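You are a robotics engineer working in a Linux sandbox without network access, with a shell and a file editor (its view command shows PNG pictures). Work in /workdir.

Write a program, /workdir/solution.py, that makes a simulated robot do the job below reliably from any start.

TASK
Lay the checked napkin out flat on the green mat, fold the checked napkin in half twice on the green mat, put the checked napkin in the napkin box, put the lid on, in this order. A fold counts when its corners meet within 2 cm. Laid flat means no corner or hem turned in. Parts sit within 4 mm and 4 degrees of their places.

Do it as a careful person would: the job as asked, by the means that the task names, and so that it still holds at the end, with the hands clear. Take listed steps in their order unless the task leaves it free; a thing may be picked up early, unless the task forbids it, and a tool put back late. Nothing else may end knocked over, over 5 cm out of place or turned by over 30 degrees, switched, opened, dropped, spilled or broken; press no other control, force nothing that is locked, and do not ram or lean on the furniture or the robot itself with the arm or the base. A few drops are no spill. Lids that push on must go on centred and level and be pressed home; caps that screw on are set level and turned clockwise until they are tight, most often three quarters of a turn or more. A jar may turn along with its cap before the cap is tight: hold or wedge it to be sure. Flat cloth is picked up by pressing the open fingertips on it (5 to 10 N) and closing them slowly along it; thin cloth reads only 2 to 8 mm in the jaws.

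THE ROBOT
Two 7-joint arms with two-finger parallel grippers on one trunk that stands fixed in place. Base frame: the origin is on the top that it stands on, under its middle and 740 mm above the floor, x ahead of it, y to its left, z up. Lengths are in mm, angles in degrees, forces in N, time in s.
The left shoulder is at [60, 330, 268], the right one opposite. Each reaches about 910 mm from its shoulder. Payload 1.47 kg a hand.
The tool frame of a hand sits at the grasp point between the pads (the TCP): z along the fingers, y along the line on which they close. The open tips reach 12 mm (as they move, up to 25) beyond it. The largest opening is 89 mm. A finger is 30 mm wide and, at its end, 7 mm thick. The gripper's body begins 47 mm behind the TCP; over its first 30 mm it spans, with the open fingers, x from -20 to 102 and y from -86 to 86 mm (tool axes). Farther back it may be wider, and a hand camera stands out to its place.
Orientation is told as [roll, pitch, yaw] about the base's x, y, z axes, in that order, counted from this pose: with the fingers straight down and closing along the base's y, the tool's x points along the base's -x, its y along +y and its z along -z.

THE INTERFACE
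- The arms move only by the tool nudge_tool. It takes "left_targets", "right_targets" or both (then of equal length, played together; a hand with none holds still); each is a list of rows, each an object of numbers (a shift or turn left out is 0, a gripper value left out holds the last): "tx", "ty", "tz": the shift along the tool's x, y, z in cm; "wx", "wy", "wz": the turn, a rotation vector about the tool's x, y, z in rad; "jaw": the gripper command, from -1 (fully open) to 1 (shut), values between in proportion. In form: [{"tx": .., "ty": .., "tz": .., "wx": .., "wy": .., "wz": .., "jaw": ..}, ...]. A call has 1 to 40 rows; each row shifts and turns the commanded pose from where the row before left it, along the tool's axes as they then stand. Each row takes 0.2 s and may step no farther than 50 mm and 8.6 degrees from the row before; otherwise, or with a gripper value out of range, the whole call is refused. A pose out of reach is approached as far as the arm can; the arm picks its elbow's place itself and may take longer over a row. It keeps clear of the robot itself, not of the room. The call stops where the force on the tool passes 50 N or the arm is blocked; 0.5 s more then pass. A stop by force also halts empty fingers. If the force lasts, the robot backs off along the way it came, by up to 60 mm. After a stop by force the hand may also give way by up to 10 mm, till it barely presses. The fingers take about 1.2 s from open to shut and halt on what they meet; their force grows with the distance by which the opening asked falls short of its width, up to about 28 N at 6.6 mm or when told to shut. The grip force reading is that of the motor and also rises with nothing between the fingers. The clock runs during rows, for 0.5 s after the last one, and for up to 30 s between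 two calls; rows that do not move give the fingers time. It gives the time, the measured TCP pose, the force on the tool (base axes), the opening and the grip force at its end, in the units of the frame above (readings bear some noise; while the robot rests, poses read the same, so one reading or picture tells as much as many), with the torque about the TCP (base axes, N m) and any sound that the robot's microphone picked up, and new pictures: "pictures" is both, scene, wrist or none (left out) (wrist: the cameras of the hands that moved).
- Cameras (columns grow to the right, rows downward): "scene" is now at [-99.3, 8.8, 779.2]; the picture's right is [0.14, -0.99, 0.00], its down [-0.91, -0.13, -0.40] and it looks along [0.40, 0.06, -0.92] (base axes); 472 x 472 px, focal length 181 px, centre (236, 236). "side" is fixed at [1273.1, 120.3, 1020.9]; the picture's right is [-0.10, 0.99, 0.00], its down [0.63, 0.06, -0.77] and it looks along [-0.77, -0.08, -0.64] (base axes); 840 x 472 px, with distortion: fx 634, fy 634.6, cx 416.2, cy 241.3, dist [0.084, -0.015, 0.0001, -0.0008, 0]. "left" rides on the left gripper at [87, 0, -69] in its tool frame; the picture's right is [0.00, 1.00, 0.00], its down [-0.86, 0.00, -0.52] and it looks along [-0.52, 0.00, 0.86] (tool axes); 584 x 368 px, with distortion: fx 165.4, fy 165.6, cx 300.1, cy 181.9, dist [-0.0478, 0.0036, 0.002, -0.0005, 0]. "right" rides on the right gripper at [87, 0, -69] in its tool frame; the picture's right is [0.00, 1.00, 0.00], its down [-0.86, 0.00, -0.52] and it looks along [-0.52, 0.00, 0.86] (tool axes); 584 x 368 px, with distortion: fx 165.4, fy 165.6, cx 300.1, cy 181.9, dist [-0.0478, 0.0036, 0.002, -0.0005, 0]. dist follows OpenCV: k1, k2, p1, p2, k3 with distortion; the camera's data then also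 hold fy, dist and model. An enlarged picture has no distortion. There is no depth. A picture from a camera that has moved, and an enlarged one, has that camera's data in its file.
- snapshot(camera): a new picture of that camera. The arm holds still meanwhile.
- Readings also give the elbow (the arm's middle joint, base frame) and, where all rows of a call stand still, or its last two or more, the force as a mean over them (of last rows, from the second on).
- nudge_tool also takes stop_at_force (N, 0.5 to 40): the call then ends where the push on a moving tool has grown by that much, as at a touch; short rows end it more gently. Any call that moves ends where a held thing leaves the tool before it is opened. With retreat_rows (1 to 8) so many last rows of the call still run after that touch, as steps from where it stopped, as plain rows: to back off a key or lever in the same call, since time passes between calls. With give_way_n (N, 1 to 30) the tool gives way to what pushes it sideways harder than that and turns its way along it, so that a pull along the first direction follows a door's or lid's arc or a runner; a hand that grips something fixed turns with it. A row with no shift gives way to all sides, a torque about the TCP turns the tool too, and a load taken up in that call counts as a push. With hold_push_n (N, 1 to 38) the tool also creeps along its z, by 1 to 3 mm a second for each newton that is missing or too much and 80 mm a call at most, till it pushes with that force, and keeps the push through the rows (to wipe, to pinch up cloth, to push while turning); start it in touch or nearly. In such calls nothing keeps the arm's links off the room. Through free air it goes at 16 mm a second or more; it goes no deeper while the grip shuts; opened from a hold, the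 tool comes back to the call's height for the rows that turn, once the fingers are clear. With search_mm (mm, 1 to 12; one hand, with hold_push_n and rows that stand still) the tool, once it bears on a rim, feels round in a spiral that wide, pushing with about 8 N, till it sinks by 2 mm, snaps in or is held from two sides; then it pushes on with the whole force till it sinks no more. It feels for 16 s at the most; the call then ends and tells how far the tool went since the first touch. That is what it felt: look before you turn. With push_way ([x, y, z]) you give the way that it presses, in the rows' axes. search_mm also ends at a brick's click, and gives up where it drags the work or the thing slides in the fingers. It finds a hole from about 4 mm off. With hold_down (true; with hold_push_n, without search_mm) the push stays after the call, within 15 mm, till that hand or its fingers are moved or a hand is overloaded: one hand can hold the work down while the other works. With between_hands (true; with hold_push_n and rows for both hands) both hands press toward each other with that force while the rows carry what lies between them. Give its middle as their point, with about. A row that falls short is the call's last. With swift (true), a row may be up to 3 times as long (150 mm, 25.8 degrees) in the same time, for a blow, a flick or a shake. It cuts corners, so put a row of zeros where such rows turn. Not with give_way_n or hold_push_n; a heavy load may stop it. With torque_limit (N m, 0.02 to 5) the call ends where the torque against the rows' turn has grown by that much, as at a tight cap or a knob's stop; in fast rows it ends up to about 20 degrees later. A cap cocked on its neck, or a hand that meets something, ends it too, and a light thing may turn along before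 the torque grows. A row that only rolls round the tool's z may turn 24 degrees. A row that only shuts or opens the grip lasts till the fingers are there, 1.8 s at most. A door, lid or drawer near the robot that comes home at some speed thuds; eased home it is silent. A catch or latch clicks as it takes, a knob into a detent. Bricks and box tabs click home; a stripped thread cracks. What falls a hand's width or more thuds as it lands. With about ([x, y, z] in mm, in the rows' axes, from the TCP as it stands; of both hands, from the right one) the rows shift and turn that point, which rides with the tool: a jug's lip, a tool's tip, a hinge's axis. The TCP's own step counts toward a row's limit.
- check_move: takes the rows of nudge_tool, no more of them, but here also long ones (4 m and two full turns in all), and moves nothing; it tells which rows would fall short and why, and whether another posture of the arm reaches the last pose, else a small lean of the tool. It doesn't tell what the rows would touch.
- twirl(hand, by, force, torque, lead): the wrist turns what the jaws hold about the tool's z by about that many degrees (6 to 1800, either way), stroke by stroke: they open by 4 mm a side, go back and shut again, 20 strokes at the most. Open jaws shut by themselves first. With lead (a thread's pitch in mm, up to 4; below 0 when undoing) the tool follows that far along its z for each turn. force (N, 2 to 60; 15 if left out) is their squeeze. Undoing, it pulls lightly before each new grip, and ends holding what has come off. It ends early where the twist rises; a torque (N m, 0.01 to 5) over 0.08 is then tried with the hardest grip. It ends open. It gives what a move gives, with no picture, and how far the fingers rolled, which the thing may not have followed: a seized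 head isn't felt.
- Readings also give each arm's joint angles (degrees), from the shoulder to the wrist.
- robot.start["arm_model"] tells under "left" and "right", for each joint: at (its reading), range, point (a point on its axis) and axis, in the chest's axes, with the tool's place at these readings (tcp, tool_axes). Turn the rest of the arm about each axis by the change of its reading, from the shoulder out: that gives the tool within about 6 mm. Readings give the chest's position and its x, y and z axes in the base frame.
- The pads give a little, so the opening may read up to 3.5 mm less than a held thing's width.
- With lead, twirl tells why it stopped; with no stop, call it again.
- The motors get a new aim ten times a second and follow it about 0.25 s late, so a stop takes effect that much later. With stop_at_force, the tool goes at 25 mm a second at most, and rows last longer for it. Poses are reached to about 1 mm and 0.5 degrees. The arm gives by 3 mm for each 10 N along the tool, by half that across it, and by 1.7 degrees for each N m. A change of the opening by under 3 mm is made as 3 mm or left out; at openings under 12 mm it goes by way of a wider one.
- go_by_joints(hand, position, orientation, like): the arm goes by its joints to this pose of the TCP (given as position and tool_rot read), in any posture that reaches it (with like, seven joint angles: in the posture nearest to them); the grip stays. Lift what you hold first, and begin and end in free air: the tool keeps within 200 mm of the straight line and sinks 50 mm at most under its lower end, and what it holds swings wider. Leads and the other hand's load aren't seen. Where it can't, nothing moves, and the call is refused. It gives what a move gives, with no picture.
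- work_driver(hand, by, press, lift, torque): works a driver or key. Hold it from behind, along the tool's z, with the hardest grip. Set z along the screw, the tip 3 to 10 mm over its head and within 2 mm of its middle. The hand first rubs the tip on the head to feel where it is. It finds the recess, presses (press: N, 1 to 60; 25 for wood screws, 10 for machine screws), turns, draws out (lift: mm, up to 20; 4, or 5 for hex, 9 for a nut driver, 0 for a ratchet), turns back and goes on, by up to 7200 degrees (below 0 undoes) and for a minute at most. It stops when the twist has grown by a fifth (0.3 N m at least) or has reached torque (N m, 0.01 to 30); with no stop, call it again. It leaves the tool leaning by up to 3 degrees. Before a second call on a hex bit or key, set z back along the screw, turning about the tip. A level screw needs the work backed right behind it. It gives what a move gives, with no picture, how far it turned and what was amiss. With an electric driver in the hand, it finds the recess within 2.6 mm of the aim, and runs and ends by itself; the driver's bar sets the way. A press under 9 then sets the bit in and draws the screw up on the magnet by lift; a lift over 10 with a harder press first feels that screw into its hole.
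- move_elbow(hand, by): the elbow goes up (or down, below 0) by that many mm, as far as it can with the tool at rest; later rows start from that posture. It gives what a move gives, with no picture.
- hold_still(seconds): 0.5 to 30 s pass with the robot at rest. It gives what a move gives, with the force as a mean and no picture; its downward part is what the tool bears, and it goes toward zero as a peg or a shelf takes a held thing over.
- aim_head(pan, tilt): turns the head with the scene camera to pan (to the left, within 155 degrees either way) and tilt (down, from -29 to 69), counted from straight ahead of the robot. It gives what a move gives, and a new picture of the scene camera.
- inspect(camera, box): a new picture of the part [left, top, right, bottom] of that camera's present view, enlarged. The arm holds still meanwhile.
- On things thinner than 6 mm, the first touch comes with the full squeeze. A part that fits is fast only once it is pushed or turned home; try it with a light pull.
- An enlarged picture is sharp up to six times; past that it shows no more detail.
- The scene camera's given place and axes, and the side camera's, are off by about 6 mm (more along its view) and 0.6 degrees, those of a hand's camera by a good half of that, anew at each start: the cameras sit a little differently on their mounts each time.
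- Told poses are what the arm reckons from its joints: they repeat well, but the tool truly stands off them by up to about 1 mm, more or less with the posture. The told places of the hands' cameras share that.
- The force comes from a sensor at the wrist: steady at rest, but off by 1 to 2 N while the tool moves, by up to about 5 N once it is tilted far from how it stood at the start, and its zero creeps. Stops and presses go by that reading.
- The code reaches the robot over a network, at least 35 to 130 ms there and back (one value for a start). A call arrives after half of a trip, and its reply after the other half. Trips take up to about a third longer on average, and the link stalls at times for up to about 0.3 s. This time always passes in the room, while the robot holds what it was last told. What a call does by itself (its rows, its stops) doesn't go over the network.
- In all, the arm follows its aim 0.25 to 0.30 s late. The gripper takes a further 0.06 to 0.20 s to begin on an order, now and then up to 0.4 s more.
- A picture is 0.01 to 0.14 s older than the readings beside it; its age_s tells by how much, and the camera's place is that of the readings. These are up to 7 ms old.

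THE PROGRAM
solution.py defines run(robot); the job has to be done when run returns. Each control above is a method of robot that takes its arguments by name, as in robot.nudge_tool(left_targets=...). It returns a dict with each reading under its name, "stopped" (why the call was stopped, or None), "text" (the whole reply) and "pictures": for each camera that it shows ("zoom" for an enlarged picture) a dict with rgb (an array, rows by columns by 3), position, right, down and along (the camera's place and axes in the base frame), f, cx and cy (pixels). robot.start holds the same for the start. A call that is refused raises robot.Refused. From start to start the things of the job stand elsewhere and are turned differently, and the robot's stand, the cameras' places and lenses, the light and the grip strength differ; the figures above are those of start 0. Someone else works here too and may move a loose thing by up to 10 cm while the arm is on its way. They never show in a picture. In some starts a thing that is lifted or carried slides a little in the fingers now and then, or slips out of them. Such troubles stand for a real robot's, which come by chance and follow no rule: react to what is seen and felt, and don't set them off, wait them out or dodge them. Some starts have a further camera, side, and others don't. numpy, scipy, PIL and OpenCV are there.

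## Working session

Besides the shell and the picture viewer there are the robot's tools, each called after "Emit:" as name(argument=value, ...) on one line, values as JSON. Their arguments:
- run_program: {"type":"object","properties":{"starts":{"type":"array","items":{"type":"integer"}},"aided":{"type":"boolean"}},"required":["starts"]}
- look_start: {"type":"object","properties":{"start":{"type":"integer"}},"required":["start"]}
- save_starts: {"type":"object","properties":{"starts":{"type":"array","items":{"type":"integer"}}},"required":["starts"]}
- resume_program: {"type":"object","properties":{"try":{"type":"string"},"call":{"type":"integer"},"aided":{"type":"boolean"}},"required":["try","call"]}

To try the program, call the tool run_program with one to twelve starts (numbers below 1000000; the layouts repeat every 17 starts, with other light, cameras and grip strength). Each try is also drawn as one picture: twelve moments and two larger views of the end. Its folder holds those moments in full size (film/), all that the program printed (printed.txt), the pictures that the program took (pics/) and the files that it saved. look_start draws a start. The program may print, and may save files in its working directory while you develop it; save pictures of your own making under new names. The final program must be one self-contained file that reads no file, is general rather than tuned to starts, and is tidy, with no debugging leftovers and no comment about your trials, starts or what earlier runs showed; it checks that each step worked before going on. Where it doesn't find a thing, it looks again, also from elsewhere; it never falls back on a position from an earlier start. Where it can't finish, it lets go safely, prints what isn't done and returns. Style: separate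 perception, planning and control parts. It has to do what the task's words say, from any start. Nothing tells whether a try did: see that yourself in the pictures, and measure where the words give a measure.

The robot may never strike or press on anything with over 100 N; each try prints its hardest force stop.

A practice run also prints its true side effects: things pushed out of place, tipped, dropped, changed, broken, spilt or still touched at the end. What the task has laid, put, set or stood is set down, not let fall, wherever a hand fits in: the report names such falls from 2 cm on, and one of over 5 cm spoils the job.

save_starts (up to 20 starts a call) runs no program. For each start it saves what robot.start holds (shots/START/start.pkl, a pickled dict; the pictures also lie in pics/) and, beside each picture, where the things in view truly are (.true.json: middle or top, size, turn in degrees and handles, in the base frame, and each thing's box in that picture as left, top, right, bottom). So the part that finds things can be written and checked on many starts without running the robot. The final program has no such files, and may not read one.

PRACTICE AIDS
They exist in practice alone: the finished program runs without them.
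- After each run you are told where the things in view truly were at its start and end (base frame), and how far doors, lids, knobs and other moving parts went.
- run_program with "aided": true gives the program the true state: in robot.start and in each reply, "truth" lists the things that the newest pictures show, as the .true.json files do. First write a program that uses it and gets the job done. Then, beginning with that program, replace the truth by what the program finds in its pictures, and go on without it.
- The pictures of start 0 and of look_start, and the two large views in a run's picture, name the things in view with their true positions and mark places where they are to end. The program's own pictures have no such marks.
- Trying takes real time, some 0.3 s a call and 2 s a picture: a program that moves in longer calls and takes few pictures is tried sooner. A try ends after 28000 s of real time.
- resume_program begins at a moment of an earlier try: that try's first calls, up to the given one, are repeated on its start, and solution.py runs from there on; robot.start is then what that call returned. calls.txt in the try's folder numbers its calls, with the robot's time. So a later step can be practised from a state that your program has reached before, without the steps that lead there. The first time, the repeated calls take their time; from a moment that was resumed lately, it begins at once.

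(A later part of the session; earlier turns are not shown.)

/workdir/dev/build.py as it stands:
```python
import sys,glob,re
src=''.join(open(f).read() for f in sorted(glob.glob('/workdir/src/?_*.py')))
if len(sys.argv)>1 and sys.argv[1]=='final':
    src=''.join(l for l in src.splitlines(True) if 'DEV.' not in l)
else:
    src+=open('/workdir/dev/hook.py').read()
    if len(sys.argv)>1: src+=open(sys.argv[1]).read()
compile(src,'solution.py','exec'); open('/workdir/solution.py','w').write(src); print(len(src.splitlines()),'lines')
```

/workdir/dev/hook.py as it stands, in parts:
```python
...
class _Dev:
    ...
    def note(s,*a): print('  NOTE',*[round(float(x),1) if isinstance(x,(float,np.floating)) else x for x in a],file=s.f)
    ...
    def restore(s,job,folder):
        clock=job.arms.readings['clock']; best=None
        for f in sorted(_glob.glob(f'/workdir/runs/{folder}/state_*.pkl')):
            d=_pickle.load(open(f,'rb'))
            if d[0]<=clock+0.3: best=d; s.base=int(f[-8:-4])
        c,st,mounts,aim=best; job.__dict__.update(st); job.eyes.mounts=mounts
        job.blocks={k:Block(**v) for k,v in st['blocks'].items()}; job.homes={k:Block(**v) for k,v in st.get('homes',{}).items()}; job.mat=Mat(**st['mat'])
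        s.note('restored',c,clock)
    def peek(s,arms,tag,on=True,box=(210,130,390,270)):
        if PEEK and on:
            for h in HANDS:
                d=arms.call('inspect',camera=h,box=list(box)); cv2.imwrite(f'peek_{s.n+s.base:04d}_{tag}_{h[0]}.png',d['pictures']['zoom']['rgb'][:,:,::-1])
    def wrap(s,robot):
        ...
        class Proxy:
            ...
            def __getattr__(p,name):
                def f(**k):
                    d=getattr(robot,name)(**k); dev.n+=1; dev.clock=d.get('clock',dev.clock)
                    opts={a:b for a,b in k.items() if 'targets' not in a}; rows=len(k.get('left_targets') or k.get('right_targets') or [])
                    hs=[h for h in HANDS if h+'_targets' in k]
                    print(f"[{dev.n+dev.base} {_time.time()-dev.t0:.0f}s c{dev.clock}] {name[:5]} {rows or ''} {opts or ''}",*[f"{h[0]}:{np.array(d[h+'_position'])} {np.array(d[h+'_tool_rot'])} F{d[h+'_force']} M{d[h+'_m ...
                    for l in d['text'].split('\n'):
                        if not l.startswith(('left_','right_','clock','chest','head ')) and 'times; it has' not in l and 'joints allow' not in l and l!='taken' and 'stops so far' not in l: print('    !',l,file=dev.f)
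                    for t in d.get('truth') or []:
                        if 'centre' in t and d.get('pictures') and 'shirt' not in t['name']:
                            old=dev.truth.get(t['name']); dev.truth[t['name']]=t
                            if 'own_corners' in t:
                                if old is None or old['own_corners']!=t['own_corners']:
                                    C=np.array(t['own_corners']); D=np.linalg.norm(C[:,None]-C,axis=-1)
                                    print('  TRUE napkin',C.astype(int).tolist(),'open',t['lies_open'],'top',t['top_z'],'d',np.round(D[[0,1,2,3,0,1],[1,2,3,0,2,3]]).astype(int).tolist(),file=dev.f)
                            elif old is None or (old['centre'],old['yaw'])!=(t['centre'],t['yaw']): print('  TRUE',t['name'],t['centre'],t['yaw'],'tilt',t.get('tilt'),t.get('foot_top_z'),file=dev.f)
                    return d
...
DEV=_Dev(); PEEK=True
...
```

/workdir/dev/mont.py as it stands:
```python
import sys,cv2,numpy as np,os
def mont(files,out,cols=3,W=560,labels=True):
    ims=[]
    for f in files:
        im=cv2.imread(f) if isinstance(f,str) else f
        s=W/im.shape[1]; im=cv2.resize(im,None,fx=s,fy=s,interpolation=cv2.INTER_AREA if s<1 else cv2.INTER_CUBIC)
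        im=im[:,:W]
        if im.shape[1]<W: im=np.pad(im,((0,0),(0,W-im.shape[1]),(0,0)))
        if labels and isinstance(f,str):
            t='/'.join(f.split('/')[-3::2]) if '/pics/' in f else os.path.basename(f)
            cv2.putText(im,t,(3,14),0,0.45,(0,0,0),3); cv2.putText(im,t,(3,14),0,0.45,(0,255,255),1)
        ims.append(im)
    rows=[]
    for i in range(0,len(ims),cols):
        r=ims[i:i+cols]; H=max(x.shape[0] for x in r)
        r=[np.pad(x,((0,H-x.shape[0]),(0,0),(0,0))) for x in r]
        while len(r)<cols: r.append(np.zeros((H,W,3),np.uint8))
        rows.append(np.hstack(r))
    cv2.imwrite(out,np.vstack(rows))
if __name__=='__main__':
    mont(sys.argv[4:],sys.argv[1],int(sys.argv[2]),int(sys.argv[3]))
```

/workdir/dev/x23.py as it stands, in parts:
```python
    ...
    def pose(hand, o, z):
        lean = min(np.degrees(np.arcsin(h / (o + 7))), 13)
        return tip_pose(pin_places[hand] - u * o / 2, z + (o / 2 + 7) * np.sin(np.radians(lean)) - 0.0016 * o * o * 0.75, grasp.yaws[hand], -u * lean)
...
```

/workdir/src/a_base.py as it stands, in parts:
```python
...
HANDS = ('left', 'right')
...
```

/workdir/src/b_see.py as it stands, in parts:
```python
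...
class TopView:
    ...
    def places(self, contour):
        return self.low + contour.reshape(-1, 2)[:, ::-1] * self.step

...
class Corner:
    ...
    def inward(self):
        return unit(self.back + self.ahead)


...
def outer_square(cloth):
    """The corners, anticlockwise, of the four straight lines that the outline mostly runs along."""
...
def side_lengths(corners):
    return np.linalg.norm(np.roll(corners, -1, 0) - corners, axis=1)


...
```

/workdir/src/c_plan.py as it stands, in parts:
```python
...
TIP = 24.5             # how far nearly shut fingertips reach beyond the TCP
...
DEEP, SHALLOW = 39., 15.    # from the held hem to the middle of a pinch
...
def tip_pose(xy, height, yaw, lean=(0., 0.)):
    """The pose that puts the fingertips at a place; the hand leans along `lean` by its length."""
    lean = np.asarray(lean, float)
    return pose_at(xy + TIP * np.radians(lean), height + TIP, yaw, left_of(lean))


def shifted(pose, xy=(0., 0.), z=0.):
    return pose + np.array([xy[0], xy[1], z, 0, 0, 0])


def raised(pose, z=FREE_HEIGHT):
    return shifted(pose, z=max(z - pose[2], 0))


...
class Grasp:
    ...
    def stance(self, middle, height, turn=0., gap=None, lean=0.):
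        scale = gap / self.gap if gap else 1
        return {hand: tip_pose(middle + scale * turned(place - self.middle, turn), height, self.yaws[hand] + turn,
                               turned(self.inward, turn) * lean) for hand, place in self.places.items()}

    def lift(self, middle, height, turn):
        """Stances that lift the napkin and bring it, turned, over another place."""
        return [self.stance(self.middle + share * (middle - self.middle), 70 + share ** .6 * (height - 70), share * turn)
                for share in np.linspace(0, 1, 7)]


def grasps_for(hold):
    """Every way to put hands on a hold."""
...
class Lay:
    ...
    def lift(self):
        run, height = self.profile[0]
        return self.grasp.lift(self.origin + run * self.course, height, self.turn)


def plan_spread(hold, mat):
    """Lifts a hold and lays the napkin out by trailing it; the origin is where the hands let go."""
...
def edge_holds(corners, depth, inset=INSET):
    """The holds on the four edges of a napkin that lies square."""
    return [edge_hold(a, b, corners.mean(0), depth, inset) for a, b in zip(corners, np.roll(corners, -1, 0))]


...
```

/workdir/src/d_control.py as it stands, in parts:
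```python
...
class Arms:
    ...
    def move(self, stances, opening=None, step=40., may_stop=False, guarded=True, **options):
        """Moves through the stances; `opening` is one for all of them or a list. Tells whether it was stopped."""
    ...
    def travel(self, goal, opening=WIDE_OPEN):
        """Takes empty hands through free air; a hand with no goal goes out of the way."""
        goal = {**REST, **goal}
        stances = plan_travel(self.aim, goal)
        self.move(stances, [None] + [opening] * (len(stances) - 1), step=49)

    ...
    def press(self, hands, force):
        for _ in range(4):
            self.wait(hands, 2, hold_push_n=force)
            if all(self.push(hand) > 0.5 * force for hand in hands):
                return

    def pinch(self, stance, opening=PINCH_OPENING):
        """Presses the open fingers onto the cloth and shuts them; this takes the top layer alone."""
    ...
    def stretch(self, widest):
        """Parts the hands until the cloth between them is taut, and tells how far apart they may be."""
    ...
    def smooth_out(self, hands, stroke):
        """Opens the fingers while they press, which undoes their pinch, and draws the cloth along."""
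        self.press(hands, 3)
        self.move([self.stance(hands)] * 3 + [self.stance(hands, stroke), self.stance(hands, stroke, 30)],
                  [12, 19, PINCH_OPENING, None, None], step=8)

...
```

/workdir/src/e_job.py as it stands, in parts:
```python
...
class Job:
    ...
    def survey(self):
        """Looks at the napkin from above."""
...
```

```bash
cd /workdir; grep -h -B1 "NOTE fold1" runs/022_*/log.txt | grep "flat?"; cat > dev/x25.py <<'E'

def finger_reach(opening):
    return np.sqrt(53.4 ** 2 - (opening / 2 - 9) ** 2) - 27.9

def pinning_pose(place, outward, yaw, opening, rise):
    lean = np.clip(rise / (opening + 7), -0.22, 0.22)
    height = (opening / 2 + 7) * abs(lean) + finger_reach(opening) - TIP
    return tip_pose(place + outward * opening / 2, height, yaw, -outward * np.degrees(lean))

def sweep(job, hold, widest):
    arms = job.arms
    grasp = next(grasps_for(hold), None)
    if grasp is None: DEV.note('no grasp'); return
    st = lambda o, z: {h: shifted(pinning_pose(p, -grasp.inward, grasp.yaws[h], o, 2.5), z=z[h] if isinstance(z, dict) else z) for h, p in grasp.places.items()}
    arms.travel({h: raised(p) for h, p in st(14, 0).items()}, 14)
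    arms.move([st(14, 18), st(14, 3)])
    arms.press(HANDS, 4)
    z = {h: arms.aim[h][2] - st(14, 0)[h][2] for h in HANDS}
    DEV.note('z', z)
    DEV.peek(arms, 's0')
    for part in (np.arange(18, widest / 2 + 8, 4), np.arange(widest / 2 + 8, widest + 1, 4)):
        arms.move([st(o, z) for o in part], [float(o) for o in part])
        DEV.peek(arms, 's1')
    arms.move([arms.stance(HANDS, z=30)])

def experiment(robot):
    job = Job(robot); arms = job.arms
    DEV.restore(job, '022_start0')
    cloth = job.survey(); c = outer_square(cloth)
    hold = min(edge_holds(c, SHALLOW), key=lambda hold: hold.inward[0])
    g = plan_spread(hold, job.mat).grasp
    for rows in ([dict(tz=20., tx=10.), dict(wz=1., ty=-15.)], [dict(tz=5., tx=90.), dict(tx=-90.)]):
        r = robot.check_move(right_targets=rows); DEV.note({k: v for k, v in r.items() if not k.startswith(('left', 'right', 'chest'))})
    arms.pinch(g.stance(g.middle, 0))
    arms.move(g.lift(np.array([480., 0.]), 320, 0))
    gap = arms.stretch(hold.span + 14)
    arms.move([g.stance(np.array([x, 0.]), z, 0, gap) for x, z in ((520, 320), (515, 285), (450, 225), (350, 145), (240, 30), (205, 5), (200, 3))], step=24)
    arms.smooth_out(HANDS, np.array([-20., 0.]))
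    for sign in (1, -1):
        c = outer_square(job.survey())
        DEV.note(side_lengths(c))
        sweep(job, min(edge_holds(c, 46), key=lambda hold: sign * hold.inward[0]), 72)
    DEV.note(side_lengths(outer_square(job.survey())))
E
python3 dev/build.py dev/x25.py
```

```text
  NOTE flat? [311.9 317.7 318.  311.4] stray 5.6 short 8.8 skew 19.9 area 315.3
  NOTE flat? [314.2 319.9 310.  312.4] stray 6.0 short 8.3 skew 20.2 area 314.0
  NOTE flat? [309.2 316.2 307.9 314.8] stray 5.7 short 8.7 skew 7.1 area 312.5
  NOTE flat? [309.6 306.6 316.5 315.1] stray 6.7 short 9.9 skew 9.7 area 312.9
1633 lines
```

Emit:
resume_program(try="022_start0", call=174, aided=true)

```text
start 0: the program ran to its end; ended at 310 s after 4 calls; force stops 0; side effects: none; picture: runs/025_start0/film.png
truly, at the start (base frame, mm): checked napkin middle [336.0, -126.0, 21.0], its own corners [[425.0, -151.0, 1.0], [345.0, -53.0, 2.0], [364.0, -71.0, 24.0], [273.0, -226.0, 24.0]], 20% lying open; green mat top [265.0, -100.0, 0.0], turned 90.0 degrees; napkin box top [253.0, 158.0, 4.0], turned -163.0 degrees; napkin box middle [253.0, 158.0, 20.0], turned -163.0 degrees; bow lid middle [307.0, -322.0, 22.0], turned -24.0 degrees
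truly, at the end (base frame, mm): checked napkin middle [305.0, -20.0, 2.0], its own corners [[159.0, -175.0, 13.0], [461.0, -169.0, 1.0], [451.0, 135.0, 6.0], [205.0, 127.0, 1.0]], 91% lying open; green mat top [265.0, -100.0, 0.0], turned 90.0 degrees; napkin box top [314.0, 364.0, 4.0], turned -180.0 degrees; napkin box middle [314.0, 364.0, 20.0], turned -180.0 degrees; bow lid middle [313.0, -405.0, 22.0], turned 0.0 degrees
 if not k.startswith(('left', 'right', 'chest'))})
  File "solution.py", line 1572, in f
    print(f"[{dev.n+dev.base} {_time.time()-dev.t0:.0f}s c{dev.clock}] {name[:5]} {rows or ''} {opts or ''}",*[f"{h[0]}:{np.array(d[h+'_position'])} {np.array(d[h+'_tool_rot'])} F{d[h+'_force']} M{d[h+'_moment']} o{d[h+'_opening']} g{d[h+'_gripper_force']:.0f} j{[round(x) for x in d[h+'_joint angles'][2::2]]}" for h in hs],file=dev.f)
                                                                                                                                  ~^^^^^^^^^^^^^^^
KeyError: 'right_position'
```

```bash
cd /workdir; grep -E "NOTE|TRUE napkin \[|^    !|nudge" runs/025_start0/log.txt | sed -e 's/ j\[[^]]*\]//g; s/^\[\([0-9]*\) [^]]*\] nudge/\1/; s/, /,/g; s/ M\[[^]]*\]//g' | cut -c1-420 | awk '/NOTE z/{p=4} p>0{print;p--;next} /NOTE|TRUE|!/'; python3 dev/mont.py v/m.png 4 470 runs/025_start0/top* runs/025_start0/peek*
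```

```text
  NOTE restored 308.1 308.3
  TRUE napkin [[159,-175,13],[461,-169,1],[451,135,6],[205,127,1]] open 0.91 top 19.0 d [302,304,246,306,426,391]
  NOTE EXCEPTION Traceback (most recent call last):[ WARN:0@0.015] global loadsave.cpp:275 findDecoder imread_('runs/025_start0/peek*'): can't open/read file: check file path/integrity
Traceback (most recent call last):
  File "/workdir/dev/mont.py", line 21, in <module>
    mont(sys.argv[4:],sys.argv[1],int(sys.argv[2]),int(sys.argv[3]))
    ~~~~^^^^^^^^^^^^^^^^^^^^^^^^^^^^^^^^^^^^^^^^^^^^^^^^^^^^^^^^^^^^
  File "/workdir/dev/mont.py", line 6, in mont
    s=W/im.shape[1]; im=cv2.resize(im,None,fx=s,fy=s,interpolation=cv2.INTER_AREA if s<1 else cv2.INTER_CUBIC)
        ^^^^^^^^
AttributeError: 'NoneType' object has no attribute 'shape'
```

View /workdir/v/m.png

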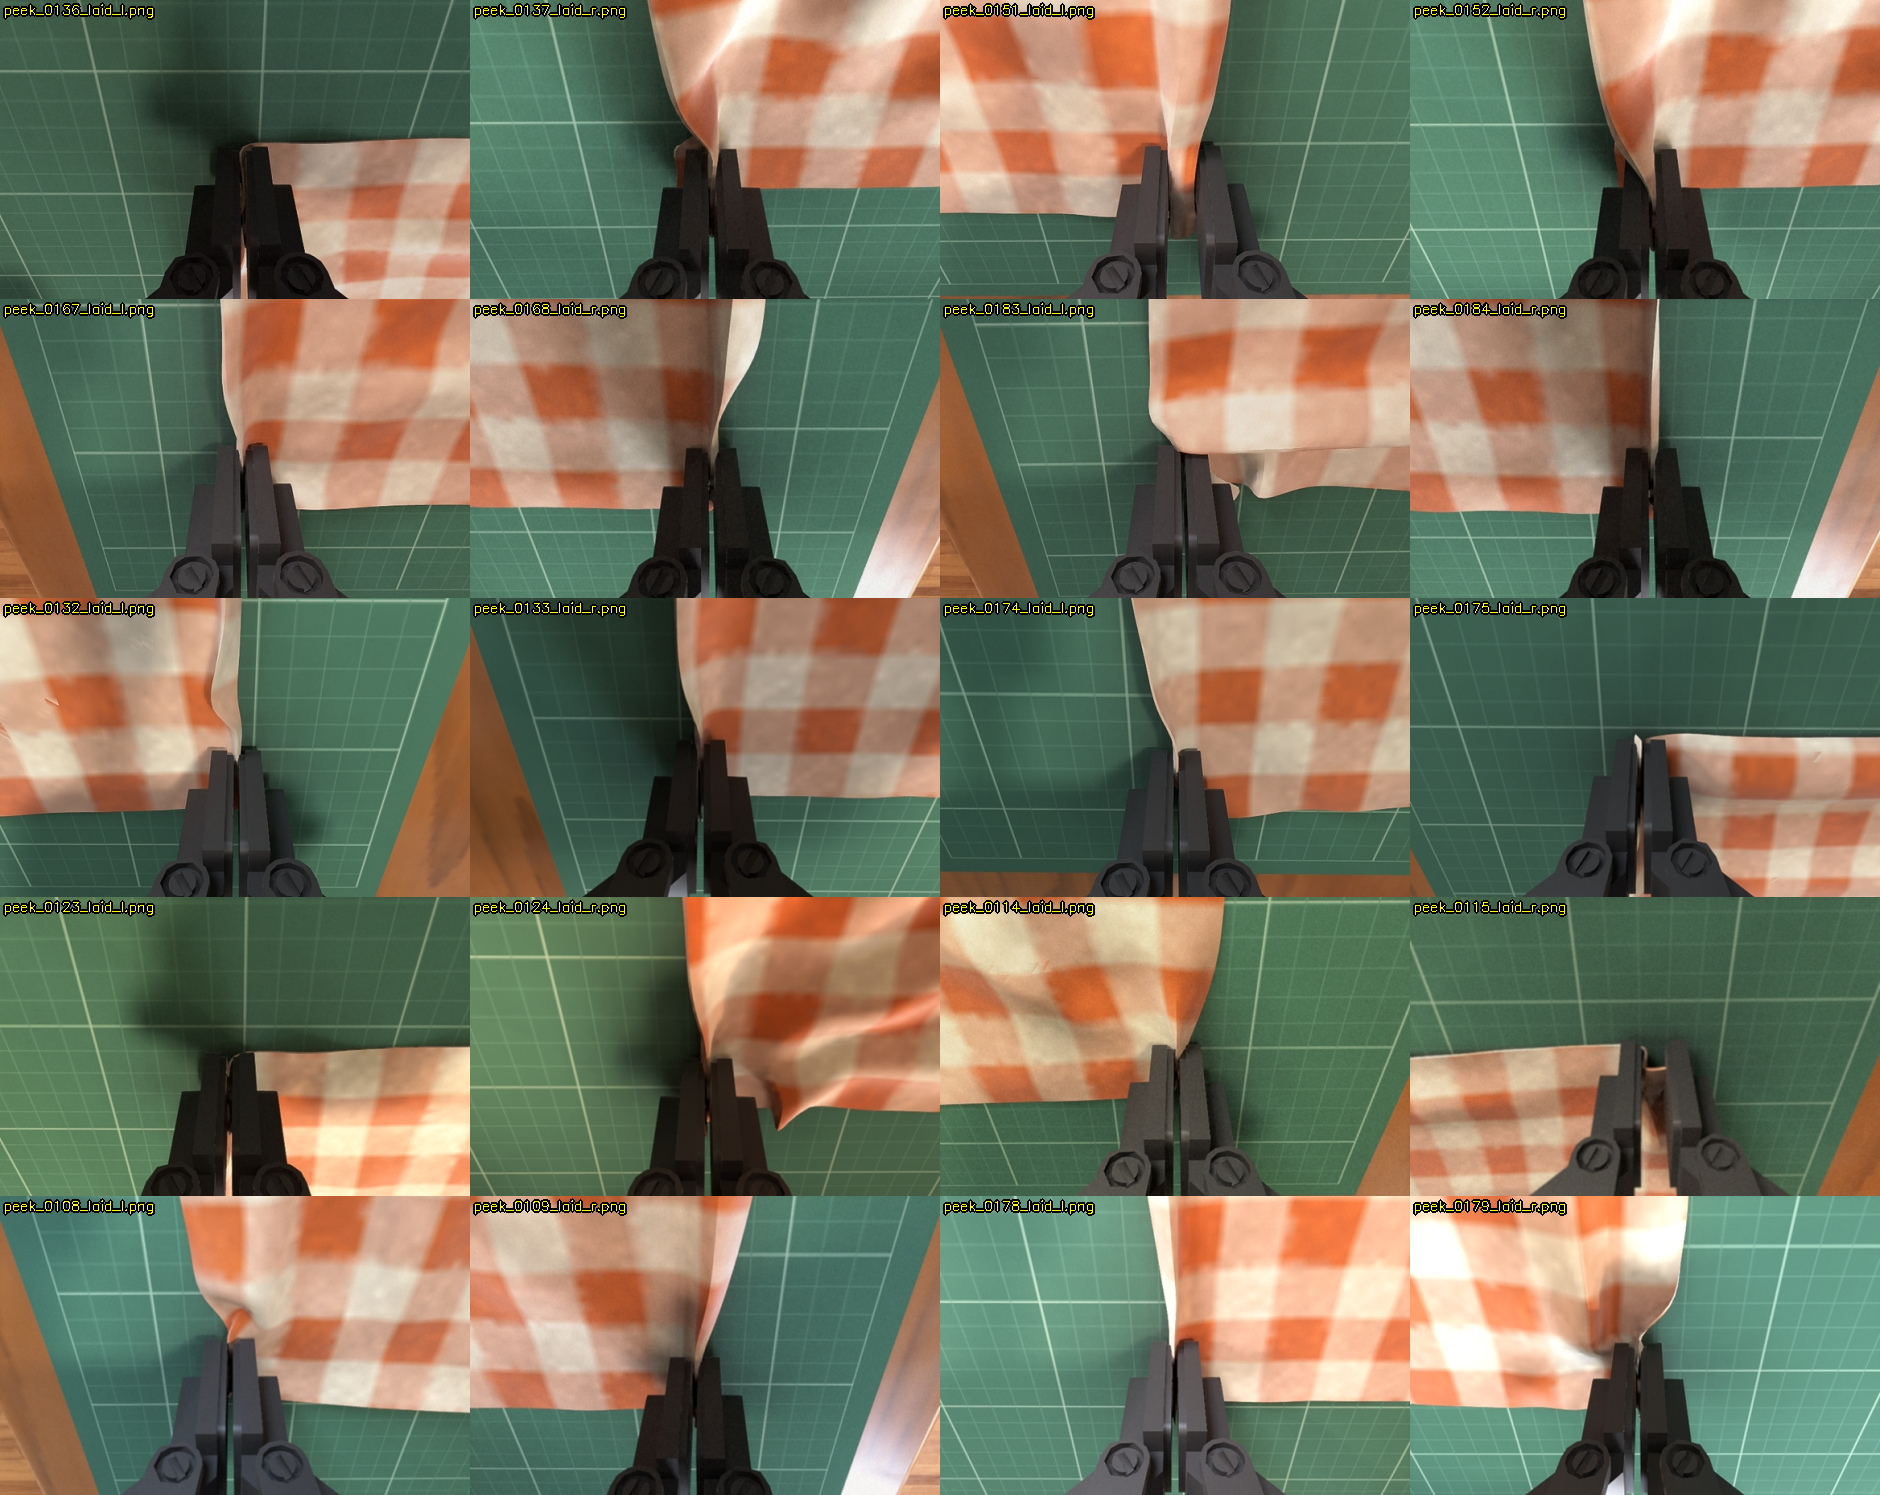

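```bash
cd /workdir; sed -i "s/hs=\[h for h in HANDS if h+'_targets' in k\]/hs=[h for h in HANDS if h+'_targets' in k and name!='check_move']/" dev/hook.py; python3 dev/build.py dev/x25.py; cat > dev/lg.sh <<'E'
#!/bin/bash
sed -e 's/ j\[[^]]*\]//g; s/^\[\([0-9]*\) [^]]*\] nudge/\1/; s/, /,/g; s/ M\[[^]]*\]//g; s/  NOTE //; s/  TRUE napkin \[/   T [/; s/; the commanded pose.*//' "$@"
E
chmod +x dev/lg.sh
```

```text
1633 lines
```

Emit:
resume_program(try="022_start0", call=174, aided=true)

```text
start 0: the program ran to its end; ended at 369 s after 50 calls; force stops 0; side effects: none; picture: runs/026_start0/film.png
truly, at the start (base frame, mm): checked napkin middle [336.0, -126.0, 21.0], its own corners [[425.0, -151.0, 1.0], [345.0, -53.0, 2.0], [364.0, -71.0, 24.0], [273.0, -226.0, 24.0]], 20% lying open; green mat top [265.0, -100.0, 0.0], turned 90.0 degrees; napkin box top [253.0, 158.0, 4.0], turned -163.0 degrees; napkin box middle [253.0, 158.0, 20.0], turned -163.0 degrees; bow lid middle [307.0, -322.0, 22.0], turned -24.0 degrees
truly, at the end (base frame, mm): checked napkin middle [330.0, 7.0, 2.0], its own corners [[483.0, -149.0, 1.0], [216.0, -121.0, 5.0], [171.0, 156.0, 9.0], [481.0, 163.0, 11.0]], 97% lying open; green mat top [265.0, -100.0, 0.0], turned 90.0 degrees; napkin box top [314.0, 364.0, 4.0], turned -180.0 degrees; napkin box middle [314.0, 364.0, 20.0], turned -180.0 degrees; bow lid middle [313.0, -405.0, 22.0], turned 0.0 degrees
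```

```bash
cd /workdir; grep -E "NOTE|TRUE napkin \[|^    !|nudge" runs/026_start0/log.txt | awk '/NOTE z/{p=6} p>0{print;p--;next} /NOTE|TRUE|!/' | dev/lg.sh | cut -c1-420; python3 dev/mont.py v/m.png 4 470 runs/026_start0/top* runs/026_start0/peek*
```

```text
restored 308.1 308.3
   T [[159,-175,13],[461,-169,1],[451,135,6],[205,127,1]] open 0.91 top 19.0 d [302,304,246,306,426,391]
    ! every row is in reach
{'stopped': None,'text': 'every row is in reach','every row is in reach': '','truth': [{'name': 'checked napkin','centre': [305.0,-20.0,2.0],'corners': [[461.0,-169.0,1.0],[451.0,135.0,6.0],[181.0,133.0,3.0],[159.0,-175.0,13.0]],'top_z': 19.0,'own_corners': [[159.0,-175.0,13.0],[461.0,-169.0,1.0],[451.0,135.0,6.0],[205.0,127.0,1.0]],'lies_open': 0.91},{'name': 'green mat','top': [265.0,-100.0,0.0],'size': [600.0,450.
    ! right hand would fall short: row 1,2 (row 1: the arm is stretched; short by 515.0 mm and 0.0 degrees; another posture of the arm reaches the last pose)
{'stopped': None,'text': 'right hand would fall short: row 1,2 (row 1: the arm is stretched; short by 515.0 mm and 0.0 degrees; another posture of the arm reaches the last pose)','truth': [{'name': 'checked napkin','centre': [305.0,-20.0,2.0],'corners': [[461.0,-169.0,1.0],[451.0,135.0,6.0],[181.0,133.0,3.0],[159.0,-175.0,13.0]],'top_z': 19.0,'own_corners': [[159.0,-175.0,13.0],[461.0,-169.0,1.0],[451.0,135.0,6.0],[2
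    ! stopped in row 2 (right hand): the force on the tool changed by as much as was asked
   T [[483,-148,1],[218,-125,4],[190,151,22],[482,162,11]] open 0.96 top 22.0 d [266,278,292,310,419,390]
[317.3 303.2 320.4 301.7]
z {'left': np.float64(-0.5892003396473804),'right': np.float64(-1.149200339647379)}
   T [[482,-148,1],[218,-125,4],[190,151,22],[483,162,12]] open 0.96 top 22.0 d [265,278,293,310,418,391]
199 7  l:[455.5 150.9  26.3] [-2.7  0.  89.8] F[-1.2,-0.7,5.1] o41.9 g1 r:[ 454.9 -134.3   26.3] [  2.9   0.1 -89.9] F[-1.0,-0.2,5.7] o41.9 g2
   T [[488,-148,1],[218,-124,4],[190,151,22],[483,165,2]] open 0.95 top 22.0 d [271,277,294,313,423,392]
202 8  l:[470.4 151.7  20.2] [-1.6  0.  89.9] F[-1.2,0.3,5.0] o72.3 g2 r:[ 470.7 -135.4   20.2] [  1.5   0.  -89.9] F[-0.9,-0.2,5.6] o72.3 g2
   T [[483,-149,1],[218,-125,4],[190,151,22],[479,161,16]] open 0.96 top 22.0 d [266,278,289,310,420,387]
   T [[483,-149,1],[218,-125,4],[190,151,22],[481,163,11]] open 0.96 top 22.0 d [266,278,291,312,420,390]
[316.8 302.9 321.  301.7]
z {'left': np.float64(-1.6492003396473827),'right': np.float64(-1.8192003396473808)}
   T [[483,-149,1],[217,-122,4],[188,150,22],[481,163,11]] open 0.96 top 22.0 d [267,274,293,312,421,389]
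215 7  l:[207.6 144.7  25.9] [ 2.8  0.1 89.4] F[0.6,-0.3,5.6] o41.9 g1 r:[ 205.8 -137.7   26.3] [ -2.7   0.1 -90.2] F[0.6,-0.3,5.7] o42.2 g0
   T [[483,-149,1],[216,-120,5],[169,156,3],[481,163,11]] open 0.97 top 14.0 d [269,280,312,312,438,388]
218 8  l:[191.1 144.8  19.5] [ 1.3  0.2 89.7] F[1.4,0.9,6.7] o73.3 g2 r:[ 190.  -137.1   19.8] [ -1.3   0.2 -90.5] F[1.2,-1.0,6.6] o73.3 g2
   T [[483,-149,1],[216,-120,5],[171,156,9],[481,163,11]] open 0.96 top 14.0 d [269,280,310,312,436,388]
   T [[483,-149,1],[216,-121,5],[171,156,9],[481,163,11]] open 0.97 top 14.0 d [268,281,310,312,436,388]
[317.4 299.6 320.3 309.8]
```

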